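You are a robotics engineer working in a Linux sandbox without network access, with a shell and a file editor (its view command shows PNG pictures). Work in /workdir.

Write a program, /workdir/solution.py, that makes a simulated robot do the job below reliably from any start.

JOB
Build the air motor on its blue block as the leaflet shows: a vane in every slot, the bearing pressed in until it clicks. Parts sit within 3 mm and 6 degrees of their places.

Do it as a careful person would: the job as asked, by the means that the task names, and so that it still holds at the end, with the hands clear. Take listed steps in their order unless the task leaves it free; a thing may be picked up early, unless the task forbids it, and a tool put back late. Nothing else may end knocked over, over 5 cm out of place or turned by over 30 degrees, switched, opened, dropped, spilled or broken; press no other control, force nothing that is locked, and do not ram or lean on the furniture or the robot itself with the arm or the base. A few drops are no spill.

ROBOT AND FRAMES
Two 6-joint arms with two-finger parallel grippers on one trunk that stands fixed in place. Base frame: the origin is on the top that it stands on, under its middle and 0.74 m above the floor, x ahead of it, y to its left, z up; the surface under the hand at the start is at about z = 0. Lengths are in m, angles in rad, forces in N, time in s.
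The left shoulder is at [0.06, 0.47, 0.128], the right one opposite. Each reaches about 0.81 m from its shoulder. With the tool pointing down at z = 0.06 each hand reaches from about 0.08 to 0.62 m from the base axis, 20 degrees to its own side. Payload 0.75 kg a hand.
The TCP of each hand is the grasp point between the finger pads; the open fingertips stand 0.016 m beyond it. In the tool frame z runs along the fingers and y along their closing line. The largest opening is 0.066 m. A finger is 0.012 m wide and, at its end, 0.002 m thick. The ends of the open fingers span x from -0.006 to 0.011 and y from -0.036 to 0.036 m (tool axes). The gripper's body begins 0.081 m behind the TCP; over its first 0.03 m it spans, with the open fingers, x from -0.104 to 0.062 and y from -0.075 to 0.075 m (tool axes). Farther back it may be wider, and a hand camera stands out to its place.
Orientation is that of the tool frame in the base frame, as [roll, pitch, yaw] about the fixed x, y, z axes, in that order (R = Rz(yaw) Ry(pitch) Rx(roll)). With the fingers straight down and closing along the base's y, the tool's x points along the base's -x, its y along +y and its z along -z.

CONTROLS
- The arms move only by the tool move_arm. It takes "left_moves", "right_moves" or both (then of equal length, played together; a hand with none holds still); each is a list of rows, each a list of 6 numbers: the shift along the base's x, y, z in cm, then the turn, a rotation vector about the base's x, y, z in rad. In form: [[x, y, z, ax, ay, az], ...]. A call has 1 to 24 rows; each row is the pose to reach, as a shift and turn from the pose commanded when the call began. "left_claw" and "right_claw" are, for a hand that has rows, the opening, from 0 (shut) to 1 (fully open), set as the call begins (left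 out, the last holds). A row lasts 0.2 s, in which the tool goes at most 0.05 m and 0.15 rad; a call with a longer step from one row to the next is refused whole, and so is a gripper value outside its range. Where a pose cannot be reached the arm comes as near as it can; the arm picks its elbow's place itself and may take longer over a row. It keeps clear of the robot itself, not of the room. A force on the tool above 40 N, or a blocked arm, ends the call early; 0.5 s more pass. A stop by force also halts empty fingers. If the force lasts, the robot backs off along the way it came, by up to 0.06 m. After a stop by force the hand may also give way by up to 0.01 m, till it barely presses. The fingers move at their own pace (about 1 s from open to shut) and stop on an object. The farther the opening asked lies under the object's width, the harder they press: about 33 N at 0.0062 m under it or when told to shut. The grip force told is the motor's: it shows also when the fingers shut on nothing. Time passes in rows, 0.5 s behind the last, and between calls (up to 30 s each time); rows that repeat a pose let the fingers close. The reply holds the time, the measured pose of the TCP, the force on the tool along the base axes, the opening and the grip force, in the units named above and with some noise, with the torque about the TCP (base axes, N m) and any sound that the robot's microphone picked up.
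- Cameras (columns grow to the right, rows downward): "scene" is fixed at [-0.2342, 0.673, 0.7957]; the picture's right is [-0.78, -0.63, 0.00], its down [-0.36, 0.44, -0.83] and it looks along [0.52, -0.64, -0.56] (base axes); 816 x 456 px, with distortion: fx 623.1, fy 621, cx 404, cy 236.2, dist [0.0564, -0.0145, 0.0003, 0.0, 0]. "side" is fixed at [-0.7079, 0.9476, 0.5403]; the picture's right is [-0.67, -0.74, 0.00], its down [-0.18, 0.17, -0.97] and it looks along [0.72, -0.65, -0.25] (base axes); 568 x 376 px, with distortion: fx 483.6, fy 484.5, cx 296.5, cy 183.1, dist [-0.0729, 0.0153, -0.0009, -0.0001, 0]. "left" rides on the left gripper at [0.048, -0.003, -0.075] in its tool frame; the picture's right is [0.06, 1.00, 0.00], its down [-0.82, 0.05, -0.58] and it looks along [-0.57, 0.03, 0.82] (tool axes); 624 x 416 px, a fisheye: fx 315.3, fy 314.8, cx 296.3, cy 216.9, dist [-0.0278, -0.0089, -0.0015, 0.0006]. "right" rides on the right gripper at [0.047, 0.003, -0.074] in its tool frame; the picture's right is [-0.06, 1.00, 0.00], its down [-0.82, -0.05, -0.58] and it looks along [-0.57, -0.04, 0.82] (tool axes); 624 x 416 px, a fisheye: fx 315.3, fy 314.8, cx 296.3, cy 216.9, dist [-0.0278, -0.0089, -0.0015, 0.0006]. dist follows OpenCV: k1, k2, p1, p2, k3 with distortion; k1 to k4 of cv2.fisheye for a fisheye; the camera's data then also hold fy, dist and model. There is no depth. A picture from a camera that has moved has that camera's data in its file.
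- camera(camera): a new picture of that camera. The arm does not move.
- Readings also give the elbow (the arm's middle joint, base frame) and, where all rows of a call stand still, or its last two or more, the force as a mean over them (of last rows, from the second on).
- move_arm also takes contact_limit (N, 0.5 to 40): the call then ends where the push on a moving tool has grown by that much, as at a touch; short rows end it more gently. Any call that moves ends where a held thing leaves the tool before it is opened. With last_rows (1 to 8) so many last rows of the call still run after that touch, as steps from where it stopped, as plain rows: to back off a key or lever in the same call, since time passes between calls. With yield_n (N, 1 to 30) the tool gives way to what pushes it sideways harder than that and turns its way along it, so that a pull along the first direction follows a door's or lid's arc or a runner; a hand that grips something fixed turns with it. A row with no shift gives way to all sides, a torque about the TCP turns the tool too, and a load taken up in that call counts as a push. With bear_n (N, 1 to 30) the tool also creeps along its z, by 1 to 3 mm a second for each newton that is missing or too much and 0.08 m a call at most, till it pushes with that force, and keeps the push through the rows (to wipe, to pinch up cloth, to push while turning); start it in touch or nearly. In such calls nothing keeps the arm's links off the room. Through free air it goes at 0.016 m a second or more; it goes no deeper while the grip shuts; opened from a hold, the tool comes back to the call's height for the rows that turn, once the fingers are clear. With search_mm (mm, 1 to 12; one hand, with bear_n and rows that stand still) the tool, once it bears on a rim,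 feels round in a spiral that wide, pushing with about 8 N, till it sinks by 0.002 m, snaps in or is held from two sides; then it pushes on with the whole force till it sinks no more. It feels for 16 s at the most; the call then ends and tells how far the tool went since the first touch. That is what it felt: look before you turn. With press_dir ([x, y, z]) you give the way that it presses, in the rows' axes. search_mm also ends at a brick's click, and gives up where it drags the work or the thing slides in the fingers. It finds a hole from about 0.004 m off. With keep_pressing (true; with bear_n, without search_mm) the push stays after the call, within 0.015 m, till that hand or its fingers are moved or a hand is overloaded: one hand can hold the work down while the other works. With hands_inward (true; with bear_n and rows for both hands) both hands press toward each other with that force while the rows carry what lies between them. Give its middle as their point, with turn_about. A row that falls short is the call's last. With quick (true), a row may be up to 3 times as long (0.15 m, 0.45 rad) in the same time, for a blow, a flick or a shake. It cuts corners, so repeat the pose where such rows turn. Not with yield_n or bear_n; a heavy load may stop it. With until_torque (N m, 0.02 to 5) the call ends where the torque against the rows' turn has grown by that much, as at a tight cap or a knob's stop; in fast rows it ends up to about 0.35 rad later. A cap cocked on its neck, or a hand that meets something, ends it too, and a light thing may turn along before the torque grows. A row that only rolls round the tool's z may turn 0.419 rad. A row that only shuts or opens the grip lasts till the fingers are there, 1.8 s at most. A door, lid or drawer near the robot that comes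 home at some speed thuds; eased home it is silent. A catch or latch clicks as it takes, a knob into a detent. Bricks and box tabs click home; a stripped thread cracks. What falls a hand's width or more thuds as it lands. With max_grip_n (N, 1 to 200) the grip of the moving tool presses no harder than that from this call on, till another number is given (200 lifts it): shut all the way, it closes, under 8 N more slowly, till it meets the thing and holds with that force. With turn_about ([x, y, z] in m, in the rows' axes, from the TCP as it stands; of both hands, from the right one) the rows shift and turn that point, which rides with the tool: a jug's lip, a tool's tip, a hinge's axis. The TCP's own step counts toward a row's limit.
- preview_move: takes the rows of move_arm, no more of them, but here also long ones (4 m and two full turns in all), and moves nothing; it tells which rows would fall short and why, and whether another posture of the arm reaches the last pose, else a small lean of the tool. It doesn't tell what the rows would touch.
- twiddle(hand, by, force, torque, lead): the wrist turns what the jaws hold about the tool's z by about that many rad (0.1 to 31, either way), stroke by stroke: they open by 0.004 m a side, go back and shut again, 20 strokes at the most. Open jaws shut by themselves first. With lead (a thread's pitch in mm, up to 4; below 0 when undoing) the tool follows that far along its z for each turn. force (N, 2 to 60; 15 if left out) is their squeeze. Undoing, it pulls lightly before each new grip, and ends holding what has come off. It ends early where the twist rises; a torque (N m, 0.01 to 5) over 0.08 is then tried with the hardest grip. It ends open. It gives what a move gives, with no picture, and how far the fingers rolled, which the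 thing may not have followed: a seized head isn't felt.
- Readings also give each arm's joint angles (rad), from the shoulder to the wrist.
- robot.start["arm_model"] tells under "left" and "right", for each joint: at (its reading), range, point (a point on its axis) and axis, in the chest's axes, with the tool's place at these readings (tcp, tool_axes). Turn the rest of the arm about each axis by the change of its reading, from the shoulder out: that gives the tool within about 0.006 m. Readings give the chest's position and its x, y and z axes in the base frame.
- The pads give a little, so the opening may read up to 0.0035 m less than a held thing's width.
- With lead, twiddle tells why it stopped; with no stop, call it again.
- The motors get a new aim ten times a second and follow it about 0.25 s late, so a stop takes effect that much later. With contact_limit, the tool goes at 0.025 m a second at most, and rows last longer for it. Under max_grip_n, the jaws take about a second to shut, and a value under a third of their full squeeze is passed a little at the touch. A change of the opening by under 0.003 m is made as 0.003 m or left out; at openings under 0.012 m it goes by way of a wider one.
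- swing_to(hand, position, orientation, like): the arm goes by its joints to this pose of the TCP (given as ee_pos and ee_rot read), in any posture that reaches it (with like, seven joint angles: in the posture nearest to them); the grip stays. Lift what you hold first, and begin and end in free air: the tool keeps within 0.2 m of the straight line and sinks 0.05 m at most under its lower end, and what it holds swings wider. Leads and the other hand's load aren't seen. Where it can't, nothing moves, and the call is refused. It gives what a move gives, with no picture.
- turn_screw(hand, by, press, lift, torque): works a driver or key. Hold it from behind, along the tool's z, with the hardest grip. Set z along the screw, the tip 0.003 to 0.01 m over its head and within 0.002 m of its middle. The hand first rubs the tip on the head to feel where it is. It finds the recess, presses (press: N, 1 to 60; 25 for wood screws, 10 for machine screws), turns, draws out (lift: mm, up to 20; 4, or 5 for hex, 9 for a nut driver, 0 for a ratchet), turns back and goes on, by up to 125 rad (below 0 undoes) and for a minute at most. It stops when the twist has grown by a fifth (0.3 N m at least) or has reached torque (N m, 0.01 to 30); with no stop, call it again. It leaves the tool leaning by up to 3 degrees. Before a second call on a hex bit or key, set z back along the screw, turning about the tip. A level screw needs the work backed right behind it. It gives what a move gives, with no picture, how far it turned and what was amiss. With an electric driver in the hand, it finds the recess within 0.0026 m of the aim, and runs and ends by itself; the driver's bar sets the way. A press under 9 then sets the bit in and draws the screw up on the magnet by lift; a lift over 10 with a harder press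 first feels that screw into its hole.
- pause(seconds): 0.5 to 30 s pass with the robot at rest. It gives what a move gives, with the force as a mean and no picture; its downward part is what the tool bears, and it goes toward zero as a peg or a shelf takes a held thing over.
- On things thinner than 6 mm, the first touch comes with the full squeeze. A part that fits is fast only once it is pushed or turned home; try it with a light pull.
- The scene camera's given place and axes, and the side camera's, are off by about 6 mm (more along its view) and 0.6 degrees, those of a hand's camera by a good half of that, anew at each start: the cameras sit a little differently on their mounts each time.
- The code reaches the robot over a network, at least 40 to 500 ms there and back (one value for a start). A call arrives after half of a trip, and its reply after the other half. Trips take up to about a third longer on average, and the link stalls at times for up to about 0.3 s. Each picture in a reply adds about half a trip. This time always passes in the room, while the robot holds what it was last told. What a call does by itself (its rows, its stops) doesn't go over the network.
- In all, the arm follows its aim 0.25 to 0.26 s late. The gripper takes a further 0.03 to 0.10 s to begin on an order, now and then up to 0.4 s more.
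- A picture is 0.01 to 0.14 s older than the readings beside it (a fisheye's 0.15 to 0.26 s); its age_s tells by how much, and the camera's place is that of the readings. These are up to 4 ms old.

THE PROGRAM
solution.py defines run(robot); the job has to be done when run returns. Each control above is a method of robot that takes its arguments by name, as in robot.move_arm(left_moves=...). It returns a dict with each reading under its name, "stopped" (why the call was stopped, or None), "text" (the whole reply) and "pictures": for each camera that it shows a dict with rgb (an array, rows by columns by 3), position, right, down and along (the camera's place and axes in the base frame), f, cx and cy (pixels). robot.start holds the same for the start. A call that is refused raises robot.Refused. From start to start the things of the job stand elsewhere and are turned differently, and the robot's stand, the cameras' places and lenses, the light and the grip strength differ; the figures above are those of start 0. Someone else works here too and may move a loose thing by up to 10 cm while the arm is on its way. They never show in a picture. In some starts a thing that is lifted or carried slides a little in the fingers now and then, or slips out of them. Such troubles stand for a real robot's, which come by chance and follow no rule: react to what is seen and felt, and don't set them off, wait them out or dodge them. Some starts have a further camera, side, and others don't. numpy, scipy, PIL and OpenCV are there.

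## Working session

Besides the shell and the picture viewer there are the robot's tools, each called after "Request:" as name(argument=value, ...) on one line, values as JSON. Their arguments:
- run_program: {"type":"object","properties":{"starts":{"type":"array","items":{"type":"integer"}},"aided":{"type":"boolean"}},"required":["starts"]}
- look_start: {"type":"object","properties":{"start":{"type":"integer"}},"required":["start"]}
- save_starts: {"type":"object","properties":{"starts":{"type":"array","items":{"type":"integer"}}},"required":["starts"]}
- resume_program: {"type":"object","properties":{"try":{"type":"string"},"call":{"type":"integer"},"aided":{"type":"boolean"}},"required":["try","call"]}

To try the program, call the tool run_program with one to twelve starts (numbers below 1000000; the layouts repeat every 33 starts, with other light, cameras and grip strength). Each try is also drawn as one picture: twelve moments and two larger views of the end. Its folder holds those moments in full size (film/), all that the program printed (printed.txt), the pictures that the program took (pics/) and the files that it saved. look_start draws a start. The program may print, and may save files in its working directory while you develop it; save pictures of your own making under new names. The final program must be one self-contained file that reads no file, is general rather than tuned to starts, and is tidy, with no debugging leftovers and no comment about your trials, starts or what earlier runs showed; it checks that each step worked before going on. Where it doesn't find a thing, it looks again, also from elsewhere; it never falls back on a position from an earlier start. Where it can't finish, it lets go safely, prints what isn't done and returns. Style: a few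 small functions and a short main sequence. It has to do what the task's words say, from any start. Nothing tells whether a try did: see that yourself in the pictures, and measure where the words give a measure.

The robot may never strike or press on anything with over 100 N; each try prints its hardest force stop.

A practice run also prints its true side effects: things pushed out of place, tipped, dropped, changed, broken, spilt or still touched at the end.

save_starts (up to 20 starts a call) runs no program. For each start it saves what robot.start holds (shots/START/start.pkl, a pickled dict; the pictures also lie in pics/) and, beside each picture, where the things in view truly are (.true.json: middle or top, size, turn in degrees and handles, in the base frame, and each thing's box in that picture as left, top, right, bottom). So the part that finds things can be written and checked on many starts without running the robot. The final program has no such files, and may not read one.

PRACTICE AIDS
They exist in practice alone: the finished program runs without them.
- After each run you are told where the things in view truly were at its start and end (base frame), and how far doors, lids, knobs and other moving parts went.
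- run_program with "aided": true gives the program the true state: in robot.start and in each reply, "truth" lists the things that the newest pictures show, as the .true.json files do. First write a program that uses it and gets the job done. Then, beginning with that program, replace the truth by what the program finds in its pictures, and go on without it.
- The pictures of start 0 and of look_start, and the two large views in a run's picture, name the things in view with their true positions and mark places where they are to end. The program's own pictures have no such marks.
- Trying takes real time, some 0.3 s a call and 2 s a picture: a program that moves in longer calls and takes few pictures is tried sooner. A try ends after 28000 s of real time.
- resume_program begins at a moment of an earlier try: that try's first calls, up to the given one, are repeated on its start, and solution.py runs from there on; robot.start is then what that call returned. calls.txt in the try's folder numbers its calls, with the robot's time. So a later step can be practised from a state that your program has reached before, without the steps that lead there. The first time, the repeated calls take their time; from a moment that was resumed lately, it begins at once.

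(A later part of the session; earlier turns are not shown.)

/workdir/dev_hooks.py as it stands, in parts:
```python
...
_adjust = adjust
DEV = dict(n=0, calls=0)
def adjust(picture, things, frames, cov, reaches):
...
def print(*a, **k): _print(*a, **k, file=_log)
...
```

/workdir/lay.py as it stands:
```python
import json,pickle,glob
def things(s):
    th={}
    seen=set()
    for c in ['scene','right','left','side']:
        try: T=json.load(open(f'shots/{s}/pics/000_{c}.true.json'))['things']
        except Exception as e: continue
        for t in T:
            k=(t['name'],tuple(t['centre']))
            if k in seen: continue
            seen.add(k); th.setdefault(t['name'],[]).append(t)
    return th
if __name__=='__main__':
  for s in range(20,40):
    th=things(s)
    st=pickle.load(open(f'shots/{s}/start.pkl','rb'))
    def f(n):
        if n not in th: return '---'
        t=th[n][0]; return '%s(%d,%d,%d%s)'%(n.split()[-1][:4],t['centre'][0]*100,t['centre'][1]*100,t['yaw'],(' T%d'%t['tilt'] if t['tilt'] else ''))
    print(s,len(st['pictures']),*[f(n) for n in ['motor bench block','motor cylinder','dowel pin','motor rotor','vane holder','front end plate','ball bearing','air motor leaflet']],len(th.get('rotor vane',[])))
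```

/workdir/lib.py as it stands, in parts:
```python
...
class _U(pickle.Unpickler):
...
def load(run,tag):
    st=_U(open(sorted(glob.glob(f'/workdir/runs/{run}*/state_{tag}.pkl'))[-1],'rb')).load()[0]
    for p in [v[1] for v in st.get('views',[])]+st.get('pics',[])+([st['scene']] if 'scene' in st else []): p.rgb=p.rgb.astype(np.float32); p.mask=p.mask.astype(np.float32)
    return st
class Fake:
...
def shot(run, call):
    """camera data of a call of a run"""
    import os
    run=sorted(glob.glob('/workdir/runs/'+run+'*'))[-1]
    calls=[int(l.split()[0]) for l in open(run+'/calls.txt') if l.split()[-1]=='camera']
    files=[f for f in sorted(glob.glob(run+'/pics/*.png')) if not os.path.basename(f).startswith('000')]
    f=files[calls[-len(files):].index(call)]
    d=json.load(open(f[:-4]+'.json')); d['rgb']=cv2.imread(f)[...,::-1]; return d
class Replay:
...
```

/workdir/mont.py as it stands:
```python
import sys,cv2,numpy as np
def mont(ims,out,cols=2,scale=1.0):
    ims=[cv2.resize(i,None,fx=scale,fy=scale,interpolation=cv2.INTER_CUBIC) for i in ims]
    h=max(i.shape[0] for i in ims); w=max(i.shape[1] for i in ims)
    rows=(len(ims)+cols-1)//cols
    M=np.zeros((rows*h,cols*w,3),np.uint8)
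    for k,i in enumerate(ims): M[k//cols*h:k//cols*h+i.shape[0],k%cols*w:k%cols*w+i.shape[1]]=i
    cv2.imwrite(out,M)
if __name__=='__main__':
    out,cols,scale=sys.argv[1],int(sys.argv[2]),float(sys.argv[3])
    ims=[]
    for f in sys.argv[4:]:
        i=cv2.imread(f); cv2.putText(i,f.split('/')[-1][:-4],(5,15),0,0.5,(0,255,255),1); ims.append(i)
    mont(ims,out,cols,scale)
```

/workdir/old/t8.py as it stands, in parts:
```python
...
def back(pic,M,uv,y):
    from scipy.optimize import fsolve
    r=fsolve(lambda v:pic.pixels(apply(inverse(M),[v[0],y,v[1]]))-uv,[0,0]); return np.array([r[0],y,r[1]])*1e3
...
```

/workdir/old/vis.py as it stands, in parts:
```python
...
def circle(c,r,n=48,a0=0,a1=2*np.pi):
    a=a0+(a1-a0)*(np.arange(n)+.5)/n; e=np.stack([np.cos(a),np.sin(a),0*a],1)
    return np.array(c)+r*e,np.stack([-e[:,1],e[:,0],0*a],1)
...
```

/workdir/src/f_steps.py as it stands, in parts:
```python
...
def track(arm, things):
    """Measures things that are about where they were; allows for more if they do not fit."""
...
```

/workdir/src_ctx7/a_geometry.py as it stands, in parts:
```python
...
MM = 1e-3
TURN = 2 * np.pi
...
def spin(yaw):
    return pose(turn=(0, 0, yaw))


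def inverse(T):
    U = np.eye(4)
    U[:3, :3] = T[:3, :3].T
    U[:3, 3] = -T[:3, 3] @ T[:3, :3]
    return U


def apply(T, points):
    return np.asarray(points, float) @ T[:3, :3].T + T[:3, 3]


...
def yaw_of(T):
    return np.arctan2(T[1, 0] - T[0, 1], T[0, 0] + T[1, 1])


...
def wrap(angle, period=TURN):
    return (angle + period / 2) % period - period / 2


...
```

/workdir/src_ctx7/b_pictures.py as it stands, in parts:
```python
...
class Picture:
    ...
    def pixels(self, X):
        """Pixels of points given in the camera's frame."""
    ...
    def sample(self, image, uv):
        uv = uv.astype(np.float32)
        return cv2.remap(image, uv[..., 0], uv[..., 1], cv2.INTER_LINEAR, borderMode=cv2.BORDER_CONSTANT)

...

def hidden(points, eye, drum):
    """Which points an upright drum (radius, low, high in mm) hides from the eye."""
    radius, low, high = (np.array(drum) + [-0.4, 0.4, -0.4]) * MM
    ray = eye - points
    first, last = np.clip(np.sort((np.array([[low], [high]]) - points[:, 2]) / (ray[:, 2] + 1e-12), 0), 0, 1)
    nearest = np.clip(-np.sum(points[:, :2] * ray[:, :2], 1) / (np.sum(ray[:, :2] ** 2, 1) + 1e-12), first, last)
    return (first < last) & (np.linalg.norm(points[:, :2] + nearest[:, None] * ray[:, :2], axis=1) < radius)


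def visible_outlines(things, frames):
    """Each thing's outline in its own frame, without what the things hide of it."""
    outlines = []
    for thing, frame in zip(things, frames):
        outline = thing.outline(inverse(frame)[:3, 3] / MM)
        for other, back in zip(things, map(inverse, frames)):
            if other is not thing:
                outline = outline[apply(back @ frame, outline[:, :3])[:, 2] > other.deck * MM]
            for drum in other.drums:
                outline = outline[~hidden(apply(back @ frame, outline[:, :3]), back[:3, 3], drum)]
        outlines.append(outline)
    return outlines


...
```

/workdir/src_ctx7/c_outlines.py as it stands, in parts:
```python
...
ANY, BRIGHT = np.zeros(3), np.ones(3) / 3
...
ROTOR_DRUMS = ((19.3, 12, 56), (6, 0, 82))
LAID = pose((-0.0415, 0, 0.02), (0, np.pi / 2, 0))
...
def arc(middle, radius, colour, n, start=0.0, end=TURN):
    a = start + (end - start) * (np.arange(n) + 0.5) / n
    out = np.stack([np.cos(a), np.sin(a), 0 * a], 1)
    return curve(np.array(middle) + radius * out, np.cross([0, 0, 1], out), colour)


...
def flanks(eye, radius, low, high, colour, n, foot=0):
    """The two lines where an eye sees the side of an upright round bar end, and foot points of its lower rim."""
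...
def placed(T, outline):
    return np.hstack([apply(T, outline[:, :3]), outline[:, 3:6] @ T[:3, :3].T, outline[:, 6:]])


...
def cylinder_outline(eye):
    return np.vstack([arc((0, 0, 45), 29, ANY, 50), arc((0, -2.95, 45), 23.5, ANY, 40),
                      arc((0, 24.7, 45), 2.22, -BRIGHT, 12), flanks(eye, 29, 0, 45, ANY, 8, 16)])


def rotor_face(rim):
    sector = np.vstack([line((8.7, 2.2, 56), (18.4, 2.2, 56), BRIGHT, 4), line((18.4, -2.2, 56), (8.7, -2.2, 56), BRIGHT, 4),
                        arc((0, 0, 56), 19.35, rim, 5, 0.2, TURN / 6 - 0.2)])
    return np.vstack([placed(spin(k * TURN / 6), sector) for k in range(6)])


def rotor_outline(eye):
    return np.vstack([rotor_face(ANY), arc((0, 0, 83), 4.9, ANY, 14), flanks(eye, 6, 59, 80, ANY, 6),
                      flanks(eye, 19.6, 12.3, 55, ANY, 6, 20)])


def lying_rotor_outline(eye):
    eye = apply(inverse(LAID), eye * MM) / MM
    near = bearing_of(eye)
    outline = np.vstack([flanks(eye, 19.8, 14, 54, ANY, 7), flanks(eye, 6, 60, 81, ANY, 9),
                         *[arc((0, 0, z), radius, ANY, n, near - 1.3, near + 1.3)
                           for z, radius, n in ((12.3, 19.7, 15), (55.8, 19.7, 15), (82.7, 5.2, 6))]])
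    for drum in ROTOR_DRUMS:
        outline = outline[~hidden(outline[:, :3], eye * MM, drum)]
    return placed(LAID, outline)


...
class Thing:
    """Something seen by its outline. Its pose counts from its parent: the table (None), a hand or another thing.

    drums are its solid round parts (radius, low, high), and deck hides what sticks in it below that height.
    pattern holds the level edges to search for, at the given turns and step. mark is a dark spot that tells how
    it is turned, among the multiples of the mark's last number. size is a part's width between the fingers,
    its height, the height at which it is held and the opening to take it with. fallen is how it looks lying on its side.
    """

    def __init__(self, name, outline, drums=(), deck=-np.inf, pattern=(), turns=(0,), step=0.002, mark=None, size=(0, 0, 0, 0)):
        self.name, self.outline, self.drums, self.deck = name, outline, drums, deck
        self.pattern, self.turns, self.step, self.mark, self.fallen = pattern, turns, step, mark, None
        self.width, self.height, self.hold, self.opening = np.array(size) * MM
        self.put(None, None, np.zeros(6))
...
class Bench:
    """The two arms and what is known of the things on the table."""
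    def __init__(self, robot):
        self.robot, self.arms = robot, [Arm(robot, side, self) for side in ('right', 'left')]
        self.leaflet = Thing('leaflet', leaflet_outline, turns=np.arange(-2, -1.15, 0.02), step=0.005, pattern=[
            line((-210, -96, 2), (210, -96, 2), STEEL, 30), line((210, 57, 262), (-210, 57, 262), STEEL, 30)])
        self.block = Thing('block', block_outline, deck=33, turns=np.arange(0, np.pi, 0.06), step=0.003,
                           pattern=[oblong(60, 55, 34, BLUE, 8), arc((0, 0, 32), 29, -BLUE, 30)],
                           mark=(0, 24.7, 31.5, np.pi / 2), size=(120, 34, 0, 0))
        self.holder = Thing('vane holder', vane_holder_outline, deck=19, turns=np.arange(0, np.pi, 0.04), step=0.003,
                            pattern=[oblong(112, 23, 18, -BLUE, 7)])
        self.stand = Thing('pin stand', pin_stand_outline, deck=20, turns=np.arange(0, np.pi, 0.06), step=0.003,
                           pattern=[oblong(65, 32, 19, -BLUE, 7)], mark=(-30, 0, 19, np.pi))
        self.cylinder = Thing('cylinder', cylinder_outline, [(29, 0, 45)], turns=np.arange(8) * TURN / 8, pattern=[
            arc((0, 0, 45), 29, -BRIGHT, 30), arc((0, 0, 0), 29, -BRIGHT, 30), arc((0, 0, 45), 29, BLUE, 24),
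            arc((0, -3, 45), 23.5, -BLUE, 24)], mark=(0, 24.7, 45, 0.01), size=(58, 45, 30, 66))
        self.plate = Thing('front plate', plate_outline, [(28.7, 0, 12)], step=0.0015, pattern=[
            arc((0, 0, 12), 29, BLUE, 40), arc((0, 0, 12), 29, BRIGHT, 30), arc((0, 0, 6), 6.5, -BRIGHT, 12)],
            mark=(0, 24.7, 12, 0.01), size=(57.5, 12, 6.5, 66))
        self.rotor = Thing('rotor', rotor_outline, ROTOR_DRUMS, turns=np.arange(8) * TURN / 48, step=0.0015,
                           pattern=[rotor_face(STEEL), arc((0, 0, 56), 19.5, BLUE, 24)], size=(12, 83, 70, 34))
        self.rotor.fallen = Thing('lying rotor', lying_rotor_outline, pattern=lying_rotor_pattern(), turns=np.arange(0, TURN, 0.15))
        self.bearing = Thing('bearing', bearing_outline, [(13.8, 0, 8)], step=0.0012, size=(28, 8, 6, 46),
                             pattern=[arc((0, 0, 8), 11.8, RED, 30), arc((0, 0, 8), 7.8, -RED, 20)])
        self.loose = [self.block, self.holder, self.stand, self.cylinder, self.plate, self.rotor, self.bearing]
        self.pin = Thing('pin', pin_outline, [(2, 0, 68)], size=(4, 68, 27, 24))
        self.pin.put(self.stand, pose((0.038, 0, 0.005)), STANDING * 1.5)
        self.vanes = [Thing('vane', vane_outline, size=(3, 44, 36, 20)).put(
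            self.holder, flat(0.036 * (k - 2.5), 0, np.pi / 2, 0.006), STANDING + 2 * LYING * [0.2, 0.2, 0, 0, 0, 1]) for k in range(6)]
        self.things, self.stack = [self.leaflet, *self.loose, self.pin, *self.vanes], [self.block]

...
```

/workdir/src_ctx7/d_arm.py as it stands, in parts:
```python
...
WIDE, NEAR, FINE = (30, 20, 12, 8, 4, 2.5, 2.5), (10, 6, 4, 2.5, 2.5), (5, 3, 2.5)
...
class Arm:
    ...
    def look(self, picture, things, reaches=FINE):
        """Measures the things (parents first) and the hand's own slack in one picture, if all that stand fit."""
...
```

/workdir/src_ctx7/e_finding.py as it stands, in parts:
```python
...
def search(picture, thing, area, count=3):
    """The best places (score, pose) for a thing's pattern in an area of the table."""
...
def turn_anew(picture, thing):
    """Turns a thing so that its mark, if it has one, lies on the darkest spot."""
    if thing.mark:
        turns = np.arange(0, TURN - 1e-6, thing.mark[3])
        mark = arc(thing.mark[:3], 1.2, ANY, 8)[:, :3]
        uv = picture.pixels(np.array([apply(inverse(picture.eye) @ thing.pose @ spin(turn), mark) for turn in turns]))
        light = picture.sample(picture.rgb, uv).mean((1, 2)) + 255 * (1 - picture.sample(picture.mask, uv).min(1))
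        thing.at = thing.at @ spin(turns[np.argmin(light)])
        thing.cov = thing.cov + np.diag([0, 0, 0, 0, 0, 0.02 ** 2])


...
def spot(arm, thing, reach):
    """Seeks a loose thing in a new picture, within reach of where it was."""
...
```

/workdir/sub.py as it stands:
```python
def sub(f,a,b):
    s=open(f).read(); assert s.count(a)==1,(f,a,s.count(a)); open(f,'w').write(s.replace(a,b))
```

```bash
cd /workdir && sed -n '/STEP set_cylinder/,/STEP press_pin/p' runs/046_start7/log.txt | grep -v '^CHECK' | sed 's/  */ /g' | cut -c1-200 | head -48; cat ov.py; ls runs/046_start7/ov0[56]*
```

```text
STEP set_cylinder
 guesses cylinder [0.6, 0.86, 0.86]
[51 c160] spot cylinder True 134 119 [0.08 0.23] true-off [3. 1.] -1
plan cylinder right 0.59 lean 0.15 [ 1.41 0.69 1.16 -0.16 1.27 -1.75] [0.67 0.41 1.53 0.13 1.3 0.96]
[52 c166] settle cylinder [ 1. 0.9 9.9 23.4 -16.1] [(102, 76)]
[53 c168] settle cylinder [ 0.4 0.2 -1.9 7.4 2.6] [(102, 68)]
[54 c171] round [ 0.2 -0.46 0.01 2.95 7.67] [(94, 49)]
 width 0.0571 32.6
[55 c174][56 c174] guesses cylinder [0.59, 0.46, 0.46, 0.23, 0.46, 0.46, 0.19, 0.26]
 held 87 46 [ -0.1 0.29 0.23 7.79 2552.7 ] true [-2. -1. -0.] tilt 1
[57 c176][58 c176] guesses cylinder [0.56, 0.48, 0.48, 0.23, 0.48, 0.48, 0.15, 0.28]
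 peek cylinder 88 44 [ -0.06 0.11 -0.08 3.39 1396.71] true [-2. -2. -1.] tilt 1 (45, 44, array([ 1.27, 26.33, 86.8 ]))
[59 c178][60 c178] guesses cylinder [0.6, 0.51, 0.5, 0.23, 0.52, 0.5, 0.16, 0.26]
 peek cylinder 83 45 [ 0.41 0.55 -0.3 10.33 854.66] true [-2. -1. -1.] tilt 1 (47, 43, array([ 1.53, 26.78, 87.83]))
[61 c181] guesses cylinder [0.79, 0.49, 0.5, 0.27, 0.49, 0.49, 0.18, 0.32]
 settle cylinder [-1.2 -0.4 6.7 39.5 3.9] [(43, 43), (83, 43)]
[62 c183] guesses cylinder [0.81, 0.48, 0.48, 0.22, 0.48, 0.48, 0.19, 0.3]
 settle cylinder [-0. -0.4 -3.1 4.6 1.9] [(47, 47), (83, 44)]
[63 c185] guesses cylinder [0.83, 0.49, 0.49, 0.18, 0.46, 0.51, 0.17, 0.22]
 settle cylinder [-0.7 0.9 0.6 1.4 -2.7] [(46, 46), (83, 46)]
[64 c187] guesses cylinder [0.76, 0.47, 0.47, 0.24, 0.47, 0.46, 0.23, 0.32]
 settle cylinder [ 0.8 -0.3 2.3 6.4 -1.7] [(53, 47), (83, 40)]
[65 c189] guesses cylinder [0.78, 0.46, 0.46, 0.13, 0.46, 0.46, 0.18, 0.28]
 settle cylinder [ 0.4 -0.4 1.3 4.2 -0.2] [(51, 46), (83, 42)]
[66 c191] lower cylinder 56.3 [-0.1 -0.1 -0.1 3.9 -0.2] -1.7 [(48, 48), (83, 43)] true [-2. -1. -2.] tilt 1
[67 c193] lower cylinder 51.8 [-0.1 0.1 0.4 1.8 -1. ] -0.4 [(48, 47), (83, 46)] true [-2. -1. -1.] tilt 1
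[68 c195] lower cylinder 46.3 [ 2.4 0.2 5. 8.7 -0.1] 12.7 [(58, 56), (83, 41)] true [-2. -1. -1.] tilt 1
 AGAIN
[69 c198][70 c198] guesses cylinder [0.27, 0.51, 0.46, 0.48, 0.48, 0.46, 0.27, 0.26]
[71 c198] peek cylinder 92 49 [ 0.67 0.2 -3.71 14.56 -1739.49] true [-2. -2. -1.] tilt 1 (45, 41, array([ 1.63, 27.02, 87.13]))
[72 c200][73 c200] guesses cylinder [0.57, 0.49, 0.49, 0.2, 0.49, 0.48, 0.25, 0.24]
 peek cylinder 91 47 [ 0.1 -0.05 0.04 3.22 -18.92] true [-1. -1. -1.] tilt 1 (45, 35, array([ 2.02, 26.62, 86.03]))
[74 c203] guesses cylinder [0.43, 0.6, 0.45, 0.46, 0.61, 0.45, 0.25, 0.28]
[75 c203] AGAIN
[76 c206][77 c206] guesses cylinder [0.32, 0.35, 0.47, 0.47, 0.36, 0.29, 0.26, 0.31]
[78 c206] peek cylinder 93 46 [ 0.17 -0.86 -5.48 24.05 -401.82] true [-2. -1. -1.] tilt 1 (45, 45, array([ 1.17, 24.82, 85.57]))
[79 c208][80 c208] guesses cylinder [0.6, 0.49, 0.48, 0.26, 0.47, 0.47, 0.17, 0.26]
 peek cylinder 93 50 [-0.06 0.03 -0.02 1.55 25.39] true [-3. -1. -2.] tilt 1 (43, 42, array([ 1.98, 25.28, 83.42]))
[81 c210] guesses cylinder [0.76, 0.48, 0.48, 0.22, 0.47, 0.48, 0.21, 0.24]
 settle cylinder [-0.3 -0.2 12. 11.3 -7.6] [(51, 51), (93, 45)]
[82 c212] guesses cylinder [0.76, 0.47, 0.48, 0.24, 0.47, 0.47, 0.18, 0.33]
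 settle cylinder [ 0.1 0.1 -0.4 2.2 0.4] [(50, 50), (93, 45)]
[83 c214] lower cylinder 56.3 [-0.2 0.5 -0.2 2.6 0.5] 0.1 [(49, 49), (93, 46)] true [-2. -2. -1.] tilt 0
[84 c216] lower cylinder 51.8 [-0.6 0.6 -0.3 2.4 -0.2] 1.1 [(49, 49), (93, 44)] true [-3. -1. -0.] tilt 0
[85 c218] lower cylinder 46.3 [ 1.7 0.1 4.7 10.2 1.4] 6.1 [(48, 48), (93, 46)] true [-2. -1. -0.] tilt 0
 AGAIN
[86 c221][87 c221] guesses cylinder [0.51, 0.47, 0.43, 0.23, 0.45, 0.47, 0.21, 0.27]
 peek cylinder 91 41 [ -0.16 0.3 0.13 8.33 1237.11] true [-3. -1. -1.] tilt 1 (43, 41, array([ 3.43, 25.15, 83.02]))
import sys,cv2,glob
from mont import mont
import os
if os.path.exists('v/a.png'): os.remove('v/a.png')
run=sorted(glob.glob('runs/'+sys.argv[1]+'*'))[-1]; cols=int(sys.argv[2]); sc=float(sys.argv[3])
x0,y0,x1,y1=(300,0,900,620) if not sys.argv[4].startswith('c') else map(int,sys.argv.pop(4)[1:].split(','))
ims=[]
for n in sys.argv[4:]:
    im=cv2.imread(f'{run}/ov{int(n):03d}.jpg')[y0:y1,x0:x1].copy(); cv2.putText(im,n,(5,im.shape[0]-8),0,.8,(0,255,255),2); ims.append(im)
mont(ims,'v/a.png',cols,sc)
runs/046_start7/ov050.jpg
runs/046_start7/ov051.jpg
runs/046_start7/ov052.jpg
runs/046_start7/ov053.jpg
runs/046_start7/ov054.jpg
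runs/046_start7/ov055.jpg
runs/046_start7/ov056.jpg
runs/046_start7/ov057.jpg
runs/046_start7/ov058.jpg
runs/046_start7/ov059.jpg
runs/046_start7/ov060.jpg
runs/046_start7/ov061.jpg
runs/046_start7/ov062.jpg
runs/046_start7/ov063.jpg
runs/046_start7/ov064.jpg
runs/046_start7/ov065.jpg
runs/046_start7/ov066.jpg
runs/046_start7/ov067.jpg
runs/046_start7/ov068.jpg
runs/046_start7/ov069.jpg
```

```bash
cd /workdir && python ov.py 046_start7 2 0.62 c100,0,1150,700 54 56 58 60
```

```text
(no output)
```

View /workdir/v/a.png

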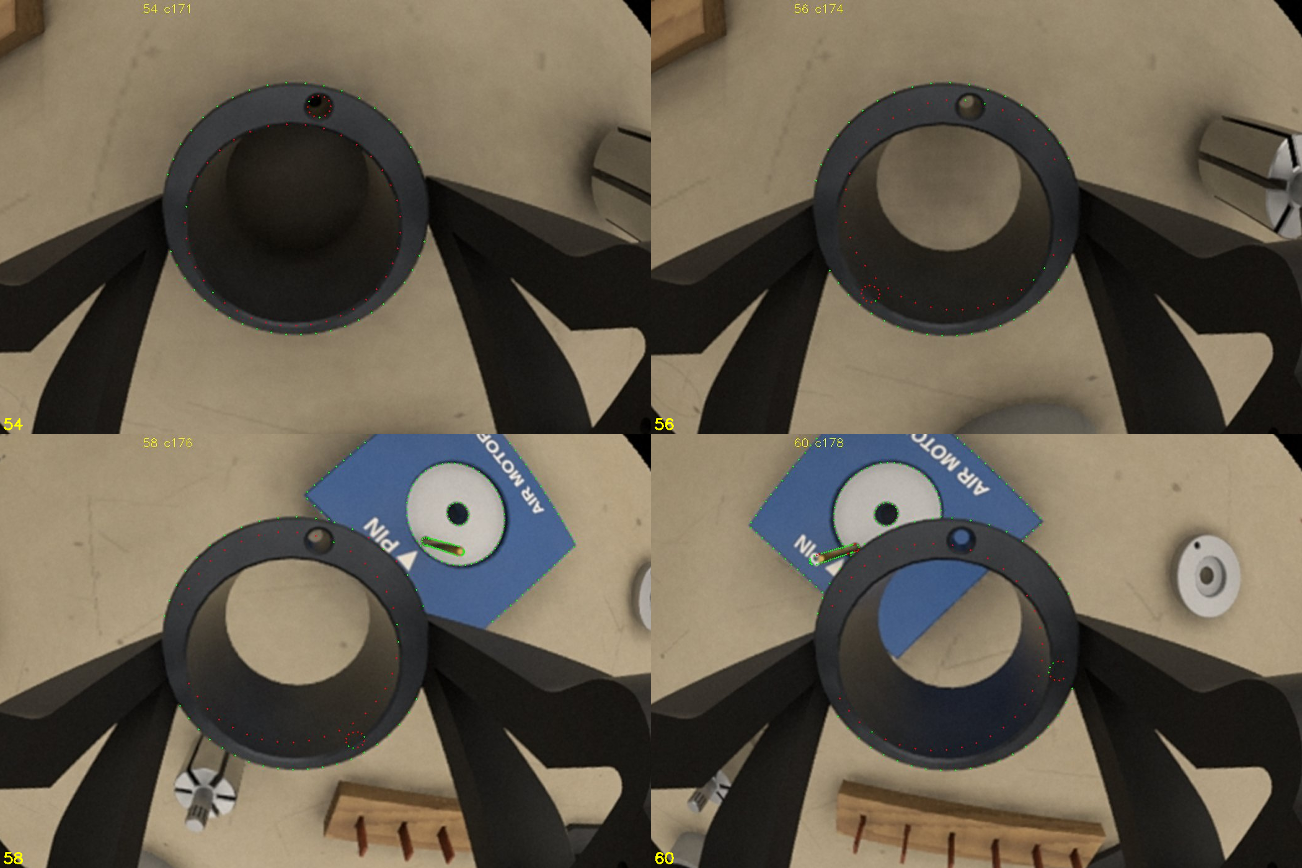

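```bash
cd /workdir && cat lib.py; python - <<'EOF'
import cv2
from mont import mont
ims=[]
for run,n,box in (('046_start7',54,(440,110,720,290)),('046_start7',130,(440,110,720,290)),('045_start1',29,(330,110,850,560)),('045_start1',33,(330,110,850,560))):
    im=cv2.imread(f'runs/{run}/ov{n:03d}.jpg'); x0,y0,x1,y1=box
    c=im[y0:y1,x0:x1]; s=min(640/c.shape[1],430/c.shape[0]); c=cv2.resize(c,None,fx=s,fy=s,interpolation=cv2.INTER_CUBIC)
    c=cv2.convertScaleAbs(c,alpha=1.6)
    ims.append(cv2.copyMakeBorder(c,0,430-c.shape[0],0,640-c.shape[1],0))
mont(ims,'v/a.png',2,1)
EOF
```

```text
import glob,pickle,json
exec(''.join(l for f in sorted(glob.glob('/workdir/src/*.py')) for l in open(f) if not l.rstrip().endswith('#D')))
from mont import mont
from lay import things as true_things
np.set_printoptions(precision=2,suppress=True,linewidth=180)
def start(s): return pickle.load(open(f'/workdir/shots/{s}/start.pkl','rb'))
def draw(pic,uvs,scale=2,crop=None):
    im=cv2.resize(pic.rgb[...,::-1].astype(np.uint8),None,fx=scale,fy=scale,interpolation=cv2.INTER_CUBIC)
    for k,uv in enumerate(uvs):
        for u in uv:
            if np.all(np.abs(u)<5000): cv2.circle(im,tuple(int(x) for x in np.round((u+.5)*scale-.5)),1,[(0,255,0),(0,0,255),(0,255,255),(255,0,255)][k%4],-1)
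    if crop is not None: im=im[int(crop[1]*scale):int(crop[3]*scale),int(crop[0]*scale):int(crop[2]*scale)]
    return im
def tflat(t,z=0): return flat(t['centre'][0],t['centre'][1],np.radians(t['yaw']),z)
class _U(pickle.Unpickler):
    def persistent_load(s,k): return None if k=='robot' else globals()[k[2:]]
def load(run,tag):
    st=_U(open(sorted(glob.glob(f'/workdir/runs/{run}*/state_{tag}.pkl'))[-1],'rb')).load()[0]
    for p in [v[1] for v in st.get('views',[])]+st.get('pics',[])+([st['scene']] if 'scene' in st else []): p.rgb=p.rgb.astype(np.float32); p.mask=p.mask.astype(np.float32)
    return st
class Fake:
    def __init__(s,n): s.start=start(n)
def layout(n):
    """Bench with true places (things hidden in start pictures are taken from the same layout's other shots)."""
    b=Bench(Fake(n)); th=true_things(n)
    extra=json.load(open('/workdir/extra.json')) if glob.glob('/workdir/extra.json') else {}
    for t,name in ((b.block,'motor bench block'),(b.cylinder,'motor cylinder'),(b.rotor,'motor rotor'),(b.plate,'front end plate'),(b.bearing,'ball bearing'),(b.holder,'vane holder'),(b.leaflet,'air motor leaflet'),(b.stand,'dowel pin')):
        if name in th: t.put(None,tflat(th[name][0]),LYING); t.truth=th[name][0]
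    if b.stand.at is not None:
        b.stand.at=b.stand.at@pose((-.038,0,0)); b.pin.put(b.stand,pose((.038,0,.005)),LYING)
    if b.holder.at is not None:
        for k,v in enumerate(b.vanes): v.put(b.holder,flat(0.036*(k-2.5),0,np.pi/2,0.006),LYING)
    for t, v in ((b.pin, (4, 68, 27, 24)), (b.cylinder, (58, 45, 30, 66)), (b.rotor, (12, 83, 70, 34)), (b.plate, (57.5, 12, 6.5, 66)), (b.bearing, (28, 8, 6, 46)), *[(v, (3, 44, 36, 20)) for v in b.vanes]):
        t.width, t.height, t.hold, t.opening = np.array(v) * MM
    return b
def shot(run, call):
    """camera data of a call of a run"""
    import os
    run=sorted(glob.glob('/workdir/runs/'+run+'*'))[-1]
    calls=[int(l.split()[0]) for l in open(run+'/calls.txt') if l.split()[-1]=='camera']
    files=[f for f in sorted(glob.glob(run+'/pics/*.png')) if not os.path.basename(f).startswith('000')]
    f=files[calls[-len(files):].index(call)]
    d=json.load(open(f[:-4]+'.json')); d['rgb']=cv2.imread(f)[...,::-1]; return d
class Replay:
    def __init__(s,d): s.d=d
    def camera(s,camera): return dict(pictures={camera:s.d})
```

View /workdir/v/a.png

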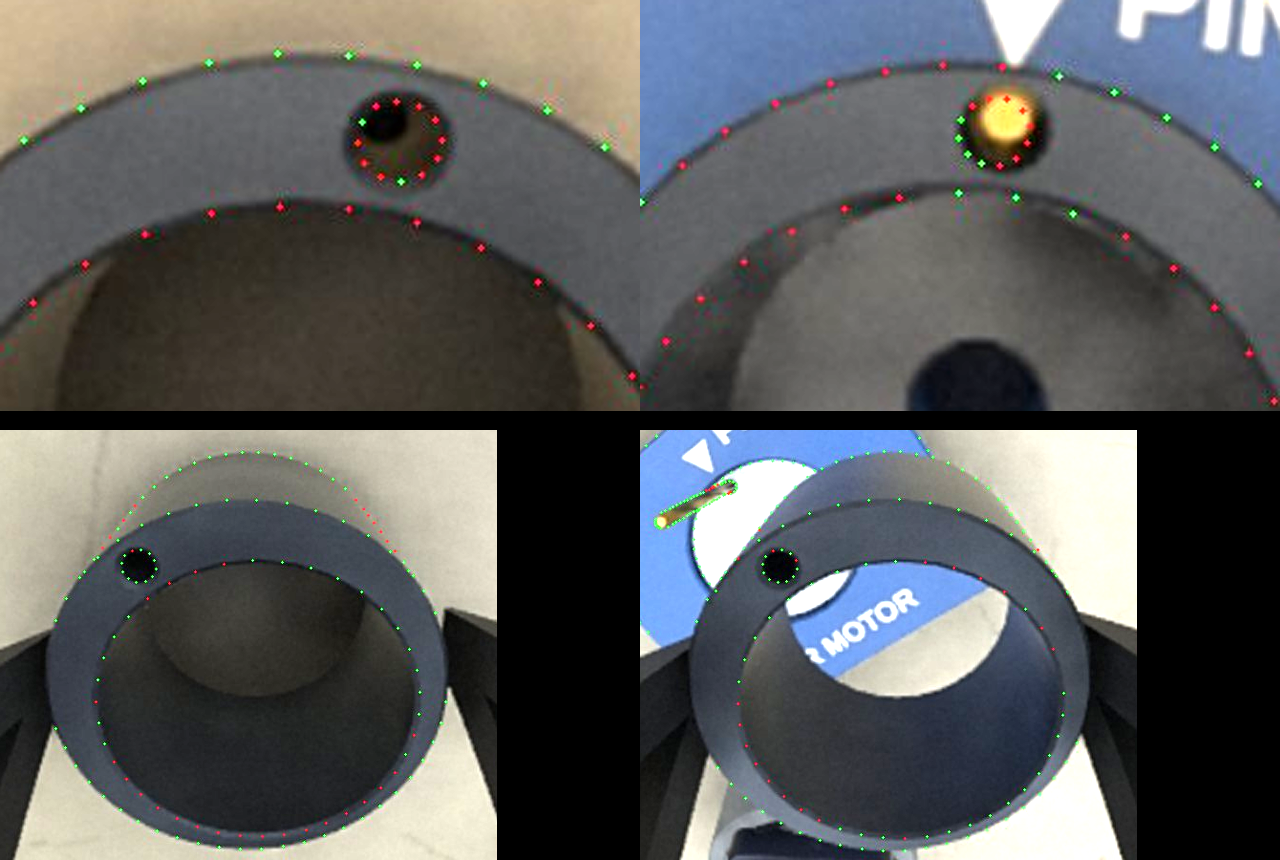

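```bash
cd /workdir && cat > t17.py <<'EOF'
from lib import *
import lib
def state(run, call):
    st = lib._U(open(sorted(glob.glob(f'/workdir/runs/{run}*/tr_{call:03d}.pkl'))[-1], 'rb')).load()[0]
    arm, things = st['arm'], st['things']
    arm.robot = Replay(shot(run, call))
    return arm, things
def top_view(picture, thing, z, half=32, res=0.1):
    xs = np.arange(-half, half, res) * MM
    P = np.stack(np.meshgrid(xs, -xs, z * MM), -1)[:, :, 0]
    return picture.sample(picture.rgb, picture.pixels(apply(inverse(picture.eye) @ thing.pose, P)))
if __name__ == '__main__':
    ims = []
    for run, call in (('046', 171), ('046', 166), ('045', 174), ('045', 180), ('045', 260), ('046', 308)):
        arm, things = state(run, call)
        picture = track(arm, things)
        cyl = arm.bench.cylinder
        im = np.clip(top_view(picture, cyl, 45) * 2, 0, 255)[..., ::-1].astype(np.uint8).copy()
        for (x, y), r in (((0, 0), 29), ((0, -2.95), 23.5), ((0, 24.7), 2.22)):
            for a in np.arange(0, TURN, 0.5 if r < 5 else 0.1):
                im[int(round((32 - y - r * np.sin(a)) * 10)), int(round((32 + x + r * np.cos(a)) * 10))] = (0, 255, 0)
        ims.append(cv2.resize(im[10:210, 160:480], None, fx=2, fy=2, interpolation=cv2.INTER_NEAREST))
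    mont(ims, 'v/a.png', 2, 1)
EOF
python t17.py
```

```text
(no output)
```

View /workdir/v/a.png

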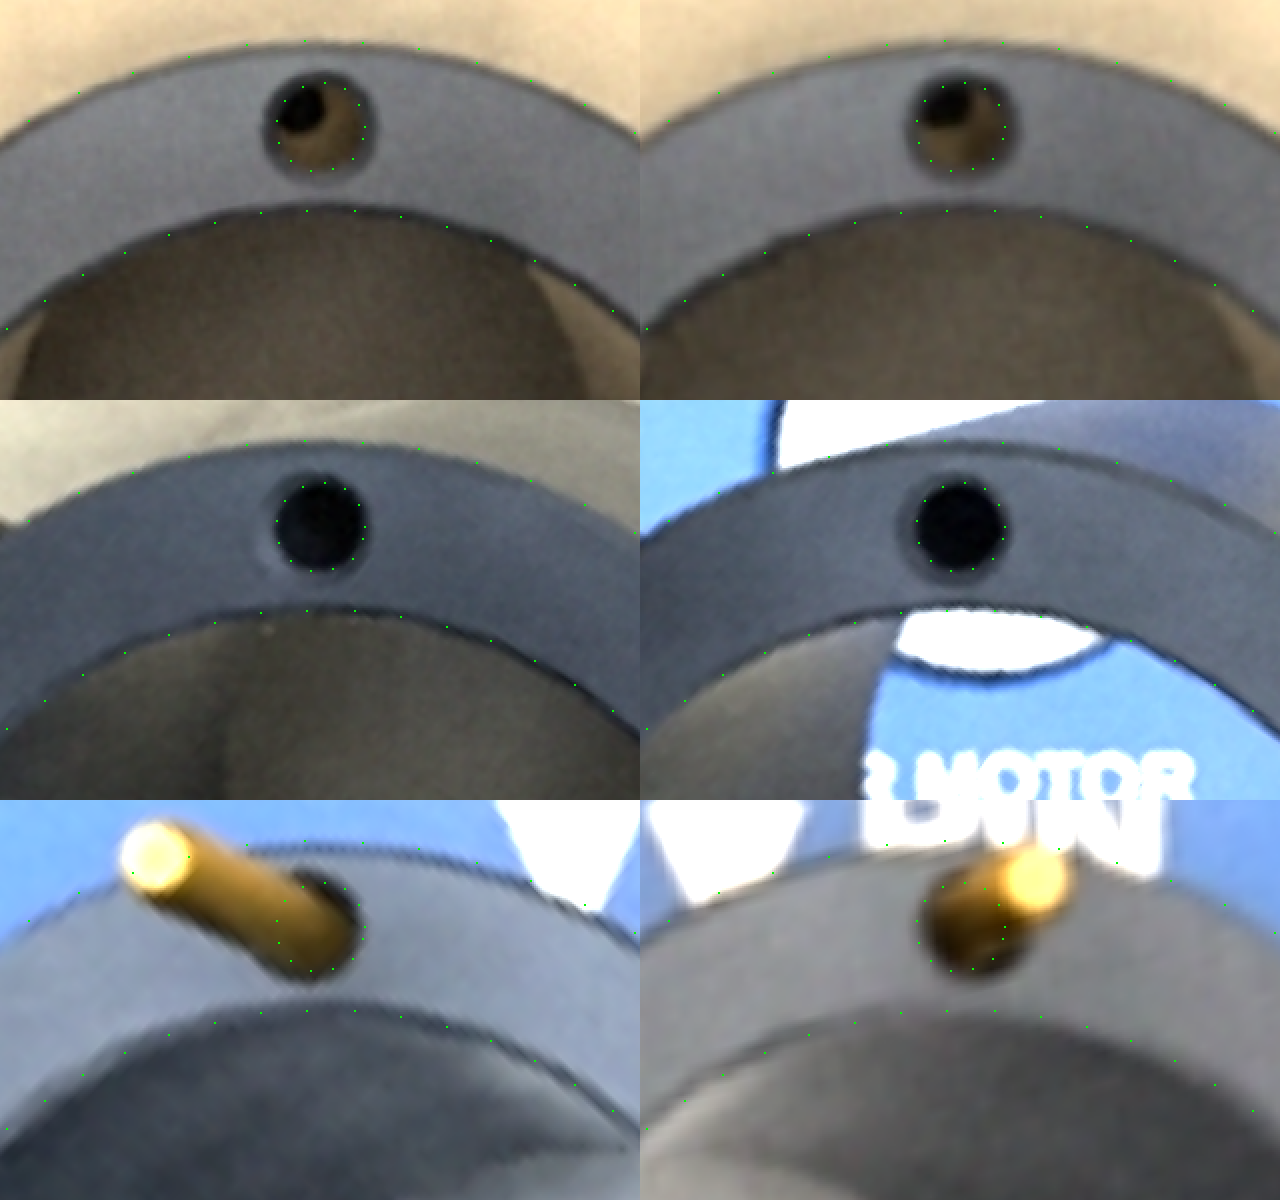

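```bash
cd /workdir && cat > p8b.py <<'EOF'
from sub import sub
B, C, E = 'src/b_pictures.py', 'src/c_outlines.py', 'src/e_finding.py'
sub(B, '''def hidden(points, eye, drum):
    """Which points an upright drum (radius, low, high in mm) hides from the eye."""
    radius, low, high = (np.array(drum) + [-0.4, 0.4, -0.4]) * MM
    ray = eye - points
    first, last = np.clip(np.sort((np.array([[low], [high]]) - points[:, 2]) / (ray[:, 2] + 1e-12), 0), 0, 1)
    nearest = np.clip(-np.sum(points[:, :2] * ray[:, :2], 1) / (np.sum(ray[:, :2] ** 2, 1) + 1e-12), first, last)
    return (first < last) & (np.linalg.norm(points[:, :2] + nearest[:, None] * ray[:, :2], axis=1) < radius)
''', '''def in_sight(points, eye, drums):
    """Which points an eye sees past upright drums (radius, low, high in mm)."""
    ray, clear = eye - points, np.ones(len(points), bool)
    for radius, low, high in (np.reshape(drums, (-1, 3)) + [-0.4, 0.4, -0.4]) * MM:
        first, last = np.clip(np.sort((np.array([[low], [high]]) - points[:, 2]) / (ray[:, 2] + 1e-12), 0), 0, 1)
        nearest = np.clip(-np.sum(points[:, :2] * ray[:, :2], 1) / (np.sum(ray[:, :2] ** 2, 1) + 1e-12), first, last)
        clear &= (first == last) | (np.linalg.norm(points[:, :2] + nearest[:, None] * ray[:, :2], axis=1) > radius)
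    return clear
''')
sub(B, '''    """Each thing's outline in its own frame, without what the things hide of it."""''', '''    """Each thing's outline in its own frame, without what the others hide of it."""''')
sub(B, '''            if other is not thing:
                outline = outline[apply(back @ frame, outline[:, :3])[:, 2] > other.deck * MM]
            for drum in other.drums:
                outline = outline[~hidden(apply(back @ frame, outline[:, :3]), back[:3, 3], drum)]
''', '''            if other is not thing:
                points = apply(back @ frame, outline[:, :3])
                outline = outline[(points[:, 2] > other.deck * MM) & in_sight(points, back[:3, 3], other.drums)]
''')
sub(C, '''    return np.vstack([arc((0, 0, 45), 29, ANY, 50), arc((0, -2.95, 45), 23.5, ANY, 40),
                      arc((0, 24.7, 45), 2.22, -BRIGHT, 12), flanks(eye, 29, 0, 45, ANY, 8, 16)])
''', '''    bottom = arc((0, -2.95, 0), 23.4, ANY, 30)
    through = np.linalg.norm(bottom[:, :2] / MM * (1 - 45 / eye[2]) + eye[:2] * 45 / eye[2] - [0, -2.95], axis=1) < 22
    return np.vstack([arc((0, 0, 45), 28.9, ANY, 50), arc((0, -2.95, 45), 23.7, ANY, 30), bottom[through],
                      *[arc((0, 24.7, 45), radius, -BRIGHT, 9) for radius in (2.22, 2.85)], flanks(eye, 29, 0, 45, ANY, 8, 16)])
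''')
sub(C, '''    return np.vstack([rotor_face(ANY), arc((0, 0, 83), 4.9, ANY, 14), flanks(eye, 6, 59, 80, ANY, 6),
                      flanks(eye, 19.6, 12.3, 55, ANY, 6, 20)])
''', '''    outline = np.vstack([rotor_face(ANY), arc((0, 0, 83), 4.9, ANY, 14), flanks(eye, 6, 59, 80, ANY, 6),
                         flanks(eye, 19.6, 12.3, 55, ANY, 6, 20)])
    return outline[in_sight(outline[:, :3], eye * MM, ROTOR_DRUMS)]
''')
sub(C, '''    for drum in ROTOR_DRUMS:
        outline = outline[~hidden(outline[:, :3], eye * MM, drum)]
    return placed(LAID, outline)
''', '''    return placed(LAID, outline[in_sight(outline[:, :3], eye * MM, ROTOR_DRUMS)])
''')
sub(C, '''mark is a dark spot that tells how
    it is turned, among the multiples of the mark's last number.''', '''mark is a hole (middle, radius) that tells
    how it is turned, among the multiples of an angle.''')
sub(C, "mark=(0, 24.7, 31.5, np.pi / 2)", "mark=((0, 24.7, 31.5), 2.2, np.pi / 2)")
sub(C, "mark=(-30, 0, 19, np.pi)", "mark=((-30, 0, 19), 6.4, np.pi)")
sub(C, "mark=(0, 24.7, 45, 0.01)", "mark=((0, 24.7, 45), 2.2, 0.01)")
sub(C, "mark=(0, 24.7, 12, 0.01)", "mark=((0, 24.7, 12), 2.2, 0.01)")
sub(E, '''    """Turns a thing so that its mark, if it has one, lies on the darkest spot."""
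    if thing.mark:
        turns = np.arange(0, TURN - 1e-6, thing.mark[3])
        mark = arc(thing.mark[:3], 1.2, ANY, 8)[:, :3]
        uv = picture.pixels(np.array([apply(inverse(picture.eye) @ thing.pose @ spin(turn), mark) for turn in turns]))
        light = picture.sample(picture.rgb, uv).mean((1, 2)) + 255 * (1 - picture.sample(picture.mask, uv).min(1))
        thing.at = thing.at @ spin(turns[np.argmin(light)])
''', '''    """Turns a thing so that its mark, if it has one, lies where a spot stands out most from an even surround."""
    if thing.mark:
        middle, radius, step = thing.mark
        turns, rings = np.arange(0, TURN - 1e-6, step), np.vstack([arc(middle, radius * k, ANY, 12) for k in (0.4, 0.9, 1.5)])
        uv = picture.pixels(np.array([apply(inverse(picture.eye) @ thing.pose @ spin(turn), rings[:, :3]) for turn in turns]))
        colours = np.log(picture.sample(picture.rgb, uv) + 12)
        unlike = np.abs(colours - np.median(colours[:, 24:], 1, keepdims=True)).sum(-1)
        score = unlike[:, :24].mean(1) - 2 * unlike[:, 24:].mean(1) + 9 * picture.sample(picture.mask, uv).min(1)
        LASTSCORE[:] = [turns, score]  #D
        thing.at = thing.at @ spin(turns[np.argmax(score)])
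''')
EOF
PYTHONPATH=. python p8b.py; sed -i 's/^DEV = dict(n=0, calls=0)/DEV = dict(n=0, calls=0); LASTSCORE = []/' dev_hooks.py
sed -i "s|^exec(.*|LASTSCORE=[]; exec(''.join(l for f in sorted(glob.glob('/workdir/src/*.py')) for l in open(f) if not l.rstrip().endswith('#D') or 'LASTSCORE' in l))|" lib.py
cat > t18.py <<'EOF'
from lib import *
import lib, sys, re
from t17 import state
FRESH = Bench(Fake(0))
def renew(bench):
    for t, f in zip(bench.things, FRESH.things):
        for k, v in vars(f).items():
            if k not in ('parent', 'at', 'cov', 'fallen'): setattr(t, k, v)
def margin():
    turns, score = lib.LASTSCORE; k = np.argmax(score)
    far = np.abs(wrap(turns - turns[k])) > 0.15
    return '%+.2f best %.2f next %.2f' % (wrap(turns[k]), score[k] - 9, score[far].max() - 9)
def spot_state(run, call, tag):
    b = load(run, tag)['bench']; renew(b); d = shot(run, call); eye = Picture(d).eye
    side = [l.split("'")[1] for l in open(glob.glob(f'runs/{run}*/moves.txt')[0]) if int(l[1:].split(',')[0]) < call][-1]
    arm = [a for a in b.arms if a.side == side][0]; T = eye @ inverse(arm.mount)
    arm.reply = dict(arm.reply); arm.reply[side + '_ee_pos'] = T[:3, 3]; arm.reply[side + '_ee_rot'] = Rotation.from_matrix(T[:3, :3]).as_euler('xyz')
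    arm.reply[side + '_gripper_width'] = 0.066; arm.slack = np.zeros(6); arm.robot = Replay(d)
    return b, arm
if __name__ == '__main__':
  for run in sys.argv[1:]:
    tag = None
    for l in open(glob.glob(f'runs/{run}*/log.txt')[0]):
        if m := re.search(r'CHECKPOINT (s\d+)', l): tag = m[1]
        if (m := re.search(r'c(\d+)\] spot (cylinder|front plate|pin stand) True', l)) and int(tag[1:]) > 2:
            b, arm = spot_state(run, int(m[1]), tag); t = [t for t in b.things if t.name == m[2]][0]
            before = t.at; ok = spot(arm, t, 0.04)
            print(run, m[1], 'spot', t.name, ok, t.seen, t.fitting, 'yaw', round(wrap(yaw_of(t.at) - yaw_of(before)), 2), margin())
        if (m := re.search(r'c(\d+)\] (?:guesses|peek|round|held|settle) ?(cylinder|front plate)?', l)) and glob.glob(f'runs/{run}*/tr_{int(m[1]):03d}.pkl'):
            arm, things = state(run, int(m[1])); renew(arm.bench); t = things[-1]
            if t.name in ('cylinder', 'front plate') and t.parent is not arm.bench.block and (len(things) == 1 or 'peek' in l or 'guesses' in l and 'pin' in [x.name for x in things] and '][' in l):
                picture = track(arm, things); a = (t.seen, t.fitting); turn_anew(picture, t); arm.look(picture, things, NEAR)
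                print(run, m[1], 'held' if t.held else 'stand', t.name, a, (t.seen, t.fitting), margin())
EOF
python t18.py 046 045 041 2>&1 | tail -70
```

```text
046 87 spot pin stand True 88 87 yaw 0.0 +0.00 best 3.20 next -0.82
046 160 spot cylinder True 146 119 yaw -0.01 -0.00 best 3.17 next -0.09
046 166 stand cylinder (116, 93) (116, 93) -0.00 best 2.14 next -0.06
046 168 stand cylinder (118, 95) (118, 96) +0.00 best 2.20 next -0.07
046 171 stand cylinder (110, 86) (110, 85) +0.00 best 2.26 next -0.09
046 174 held cylinder (103, 84) (103, 84) +0.00 best 0.56 next -0.08
046 176 held cylinder (105, 41) (104, 77) -2.55 best 0.55 next -0.06
046 178 held cylinder (107, 49) (104, 80) +2.41 best 0.76 next -0.02
046 198 held cylinder (100, 19) (104, 35) +1.57 best 0.50 next -0.21
046 198 held cylinder (100, 19) (104, 35) +1.57 best 0.50 next -0.21
046 200 held cylinder (109, 47) (105, 81) -2.97 best 0.35 next -0.11
046 206 held cylinder (108, 26) (106, 36) -2.98 best 0.68 next -0.20
046 206 held cylinder (108, 26) (106, 36) -2.98 best 0.68 next -0.20
046 208 held cylinder (108, 49) (108, 81) -2.56 best 0.36 next -0.07
046 221 held cylinder (110, 45) (108, 78) -2.61 best 0.49 next 0.02
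046 223 held cylinder (111, 22) (108, 31) +2.45 best 0.59 next -0.38
046 223 held cylinder (111, 22) (108, 31) +2.45 best 0.59 next -0.38
046 243 held cylinder (111, 49) (113, 78) +1.55 best 0.77 next -0.06
046 258 held cylinder (109, 50) (113, 64) +1.45 best 0.64 next -0.07
046 276 held cylinder (108, 38) (112, 68) -1.76 best 1.81 next -0.04
046 568 spot front plate True 92 92 yaw 0.0 -0.71 best 2.56 next -0.01
046 572 stand front plate (92, 85) (92, 82) +0.00 best 3.63 next 0.00
046 574 stand front plate (92, 77) (92, 75) +0.01 best 3.36 next 0.00
046 577 stand front plate (91, 81) (91, 81) +0.00 best 3.36 next -0.00
046 580 held front plate (82, 51) (82, 51) +0.02 best 1.32 next -0.01
046 580 held front plate (82, 51) (82, 51) +0.02 best 1.32 next -0.01
046 583 held front plate (83, 64) (82, 61) +0.02 best 1.39 next -0.03
046 585 held front plate (82, 62) (82, 64) -0.02 best 1.32 next -0.02
045 106 spot pin stand True 82 79 yaw 0.0 +0.00 best 3.19 next -0.81
045 166 spot cylinder True 146 124 yaw -0.0 +0.00 best 3.16 next -0.04
045 169 stand cylinder (146, 119) (146, 118) +0.00 best 3.34 next -0.03
045 171 stand cylinder (146, 111) (146, 112) +0.00 best 3.19 next -0.04
045 174 stand cylinder (137, 105) (137, 103) +0.00 best 3.16 next -0.07
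045 177 held cylinder (130, 100) (130, 100) +0.00 best 3.12 next -0.10
045 180 held cylinder (130, 108) (130, 110) +0.01 best 3.59 next -0.02
045 197 held cylinder (130, 110) (130, 109) +0.01 best 3.39 next -0.02
045 230 held cylinder (130, 104) (130, 111) +0.05 best 3.60 next -0.05
Traceback (most recent call last):
  File "/workdir/t18.py", line 32, in <module>
    picture = track(arm, things); a = (t.seen, t.fitting); turn_anew(picture, t); arm.look(picture, things, NEAR)
  File "<string>", line 1040, in track
lib.Trouble: the cylinder cannot be seen
```

```bash
cd /workdir && cat > t19.py <<'EOF'
from t18 import *
from t17 import top_view
ims = []
for run, call in (('046', 572), ('046', 577), ('046', 580), ('046', 585), ('046', 595), ('046', 611)):
    arm, things = state(run, call); renew(arm.bench)
    picture = track(arm, things); t = arm.bench.plate
    im = np.clip(top_view(picture, t, 12) * 1.1, 0, 255)[..., ::-1].astype(np.uint8).copy()
    for (x, y), r in (((0, 0), 28.75), ((0, 0), 14.9), ((0, 24.75), 2.45)):
        for a in np.arange(0, TURN, 0.5 if r < 5 else 0.1):
            cv2.circle(im, (int(round((32 + x + r * np.cos(a)) * 10)), int(round((32 - y - r * np.sin(a)) * 10))), 1, (0, 0, 255), -1)
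    ims.append(im); print(t.seen, t.fitting)
mont(ims, 'v/a.png', 3, 0.68)
EOF
python t19.py
```

```text
92 85
91 81
82 51
82 62
82 65
85 84
```

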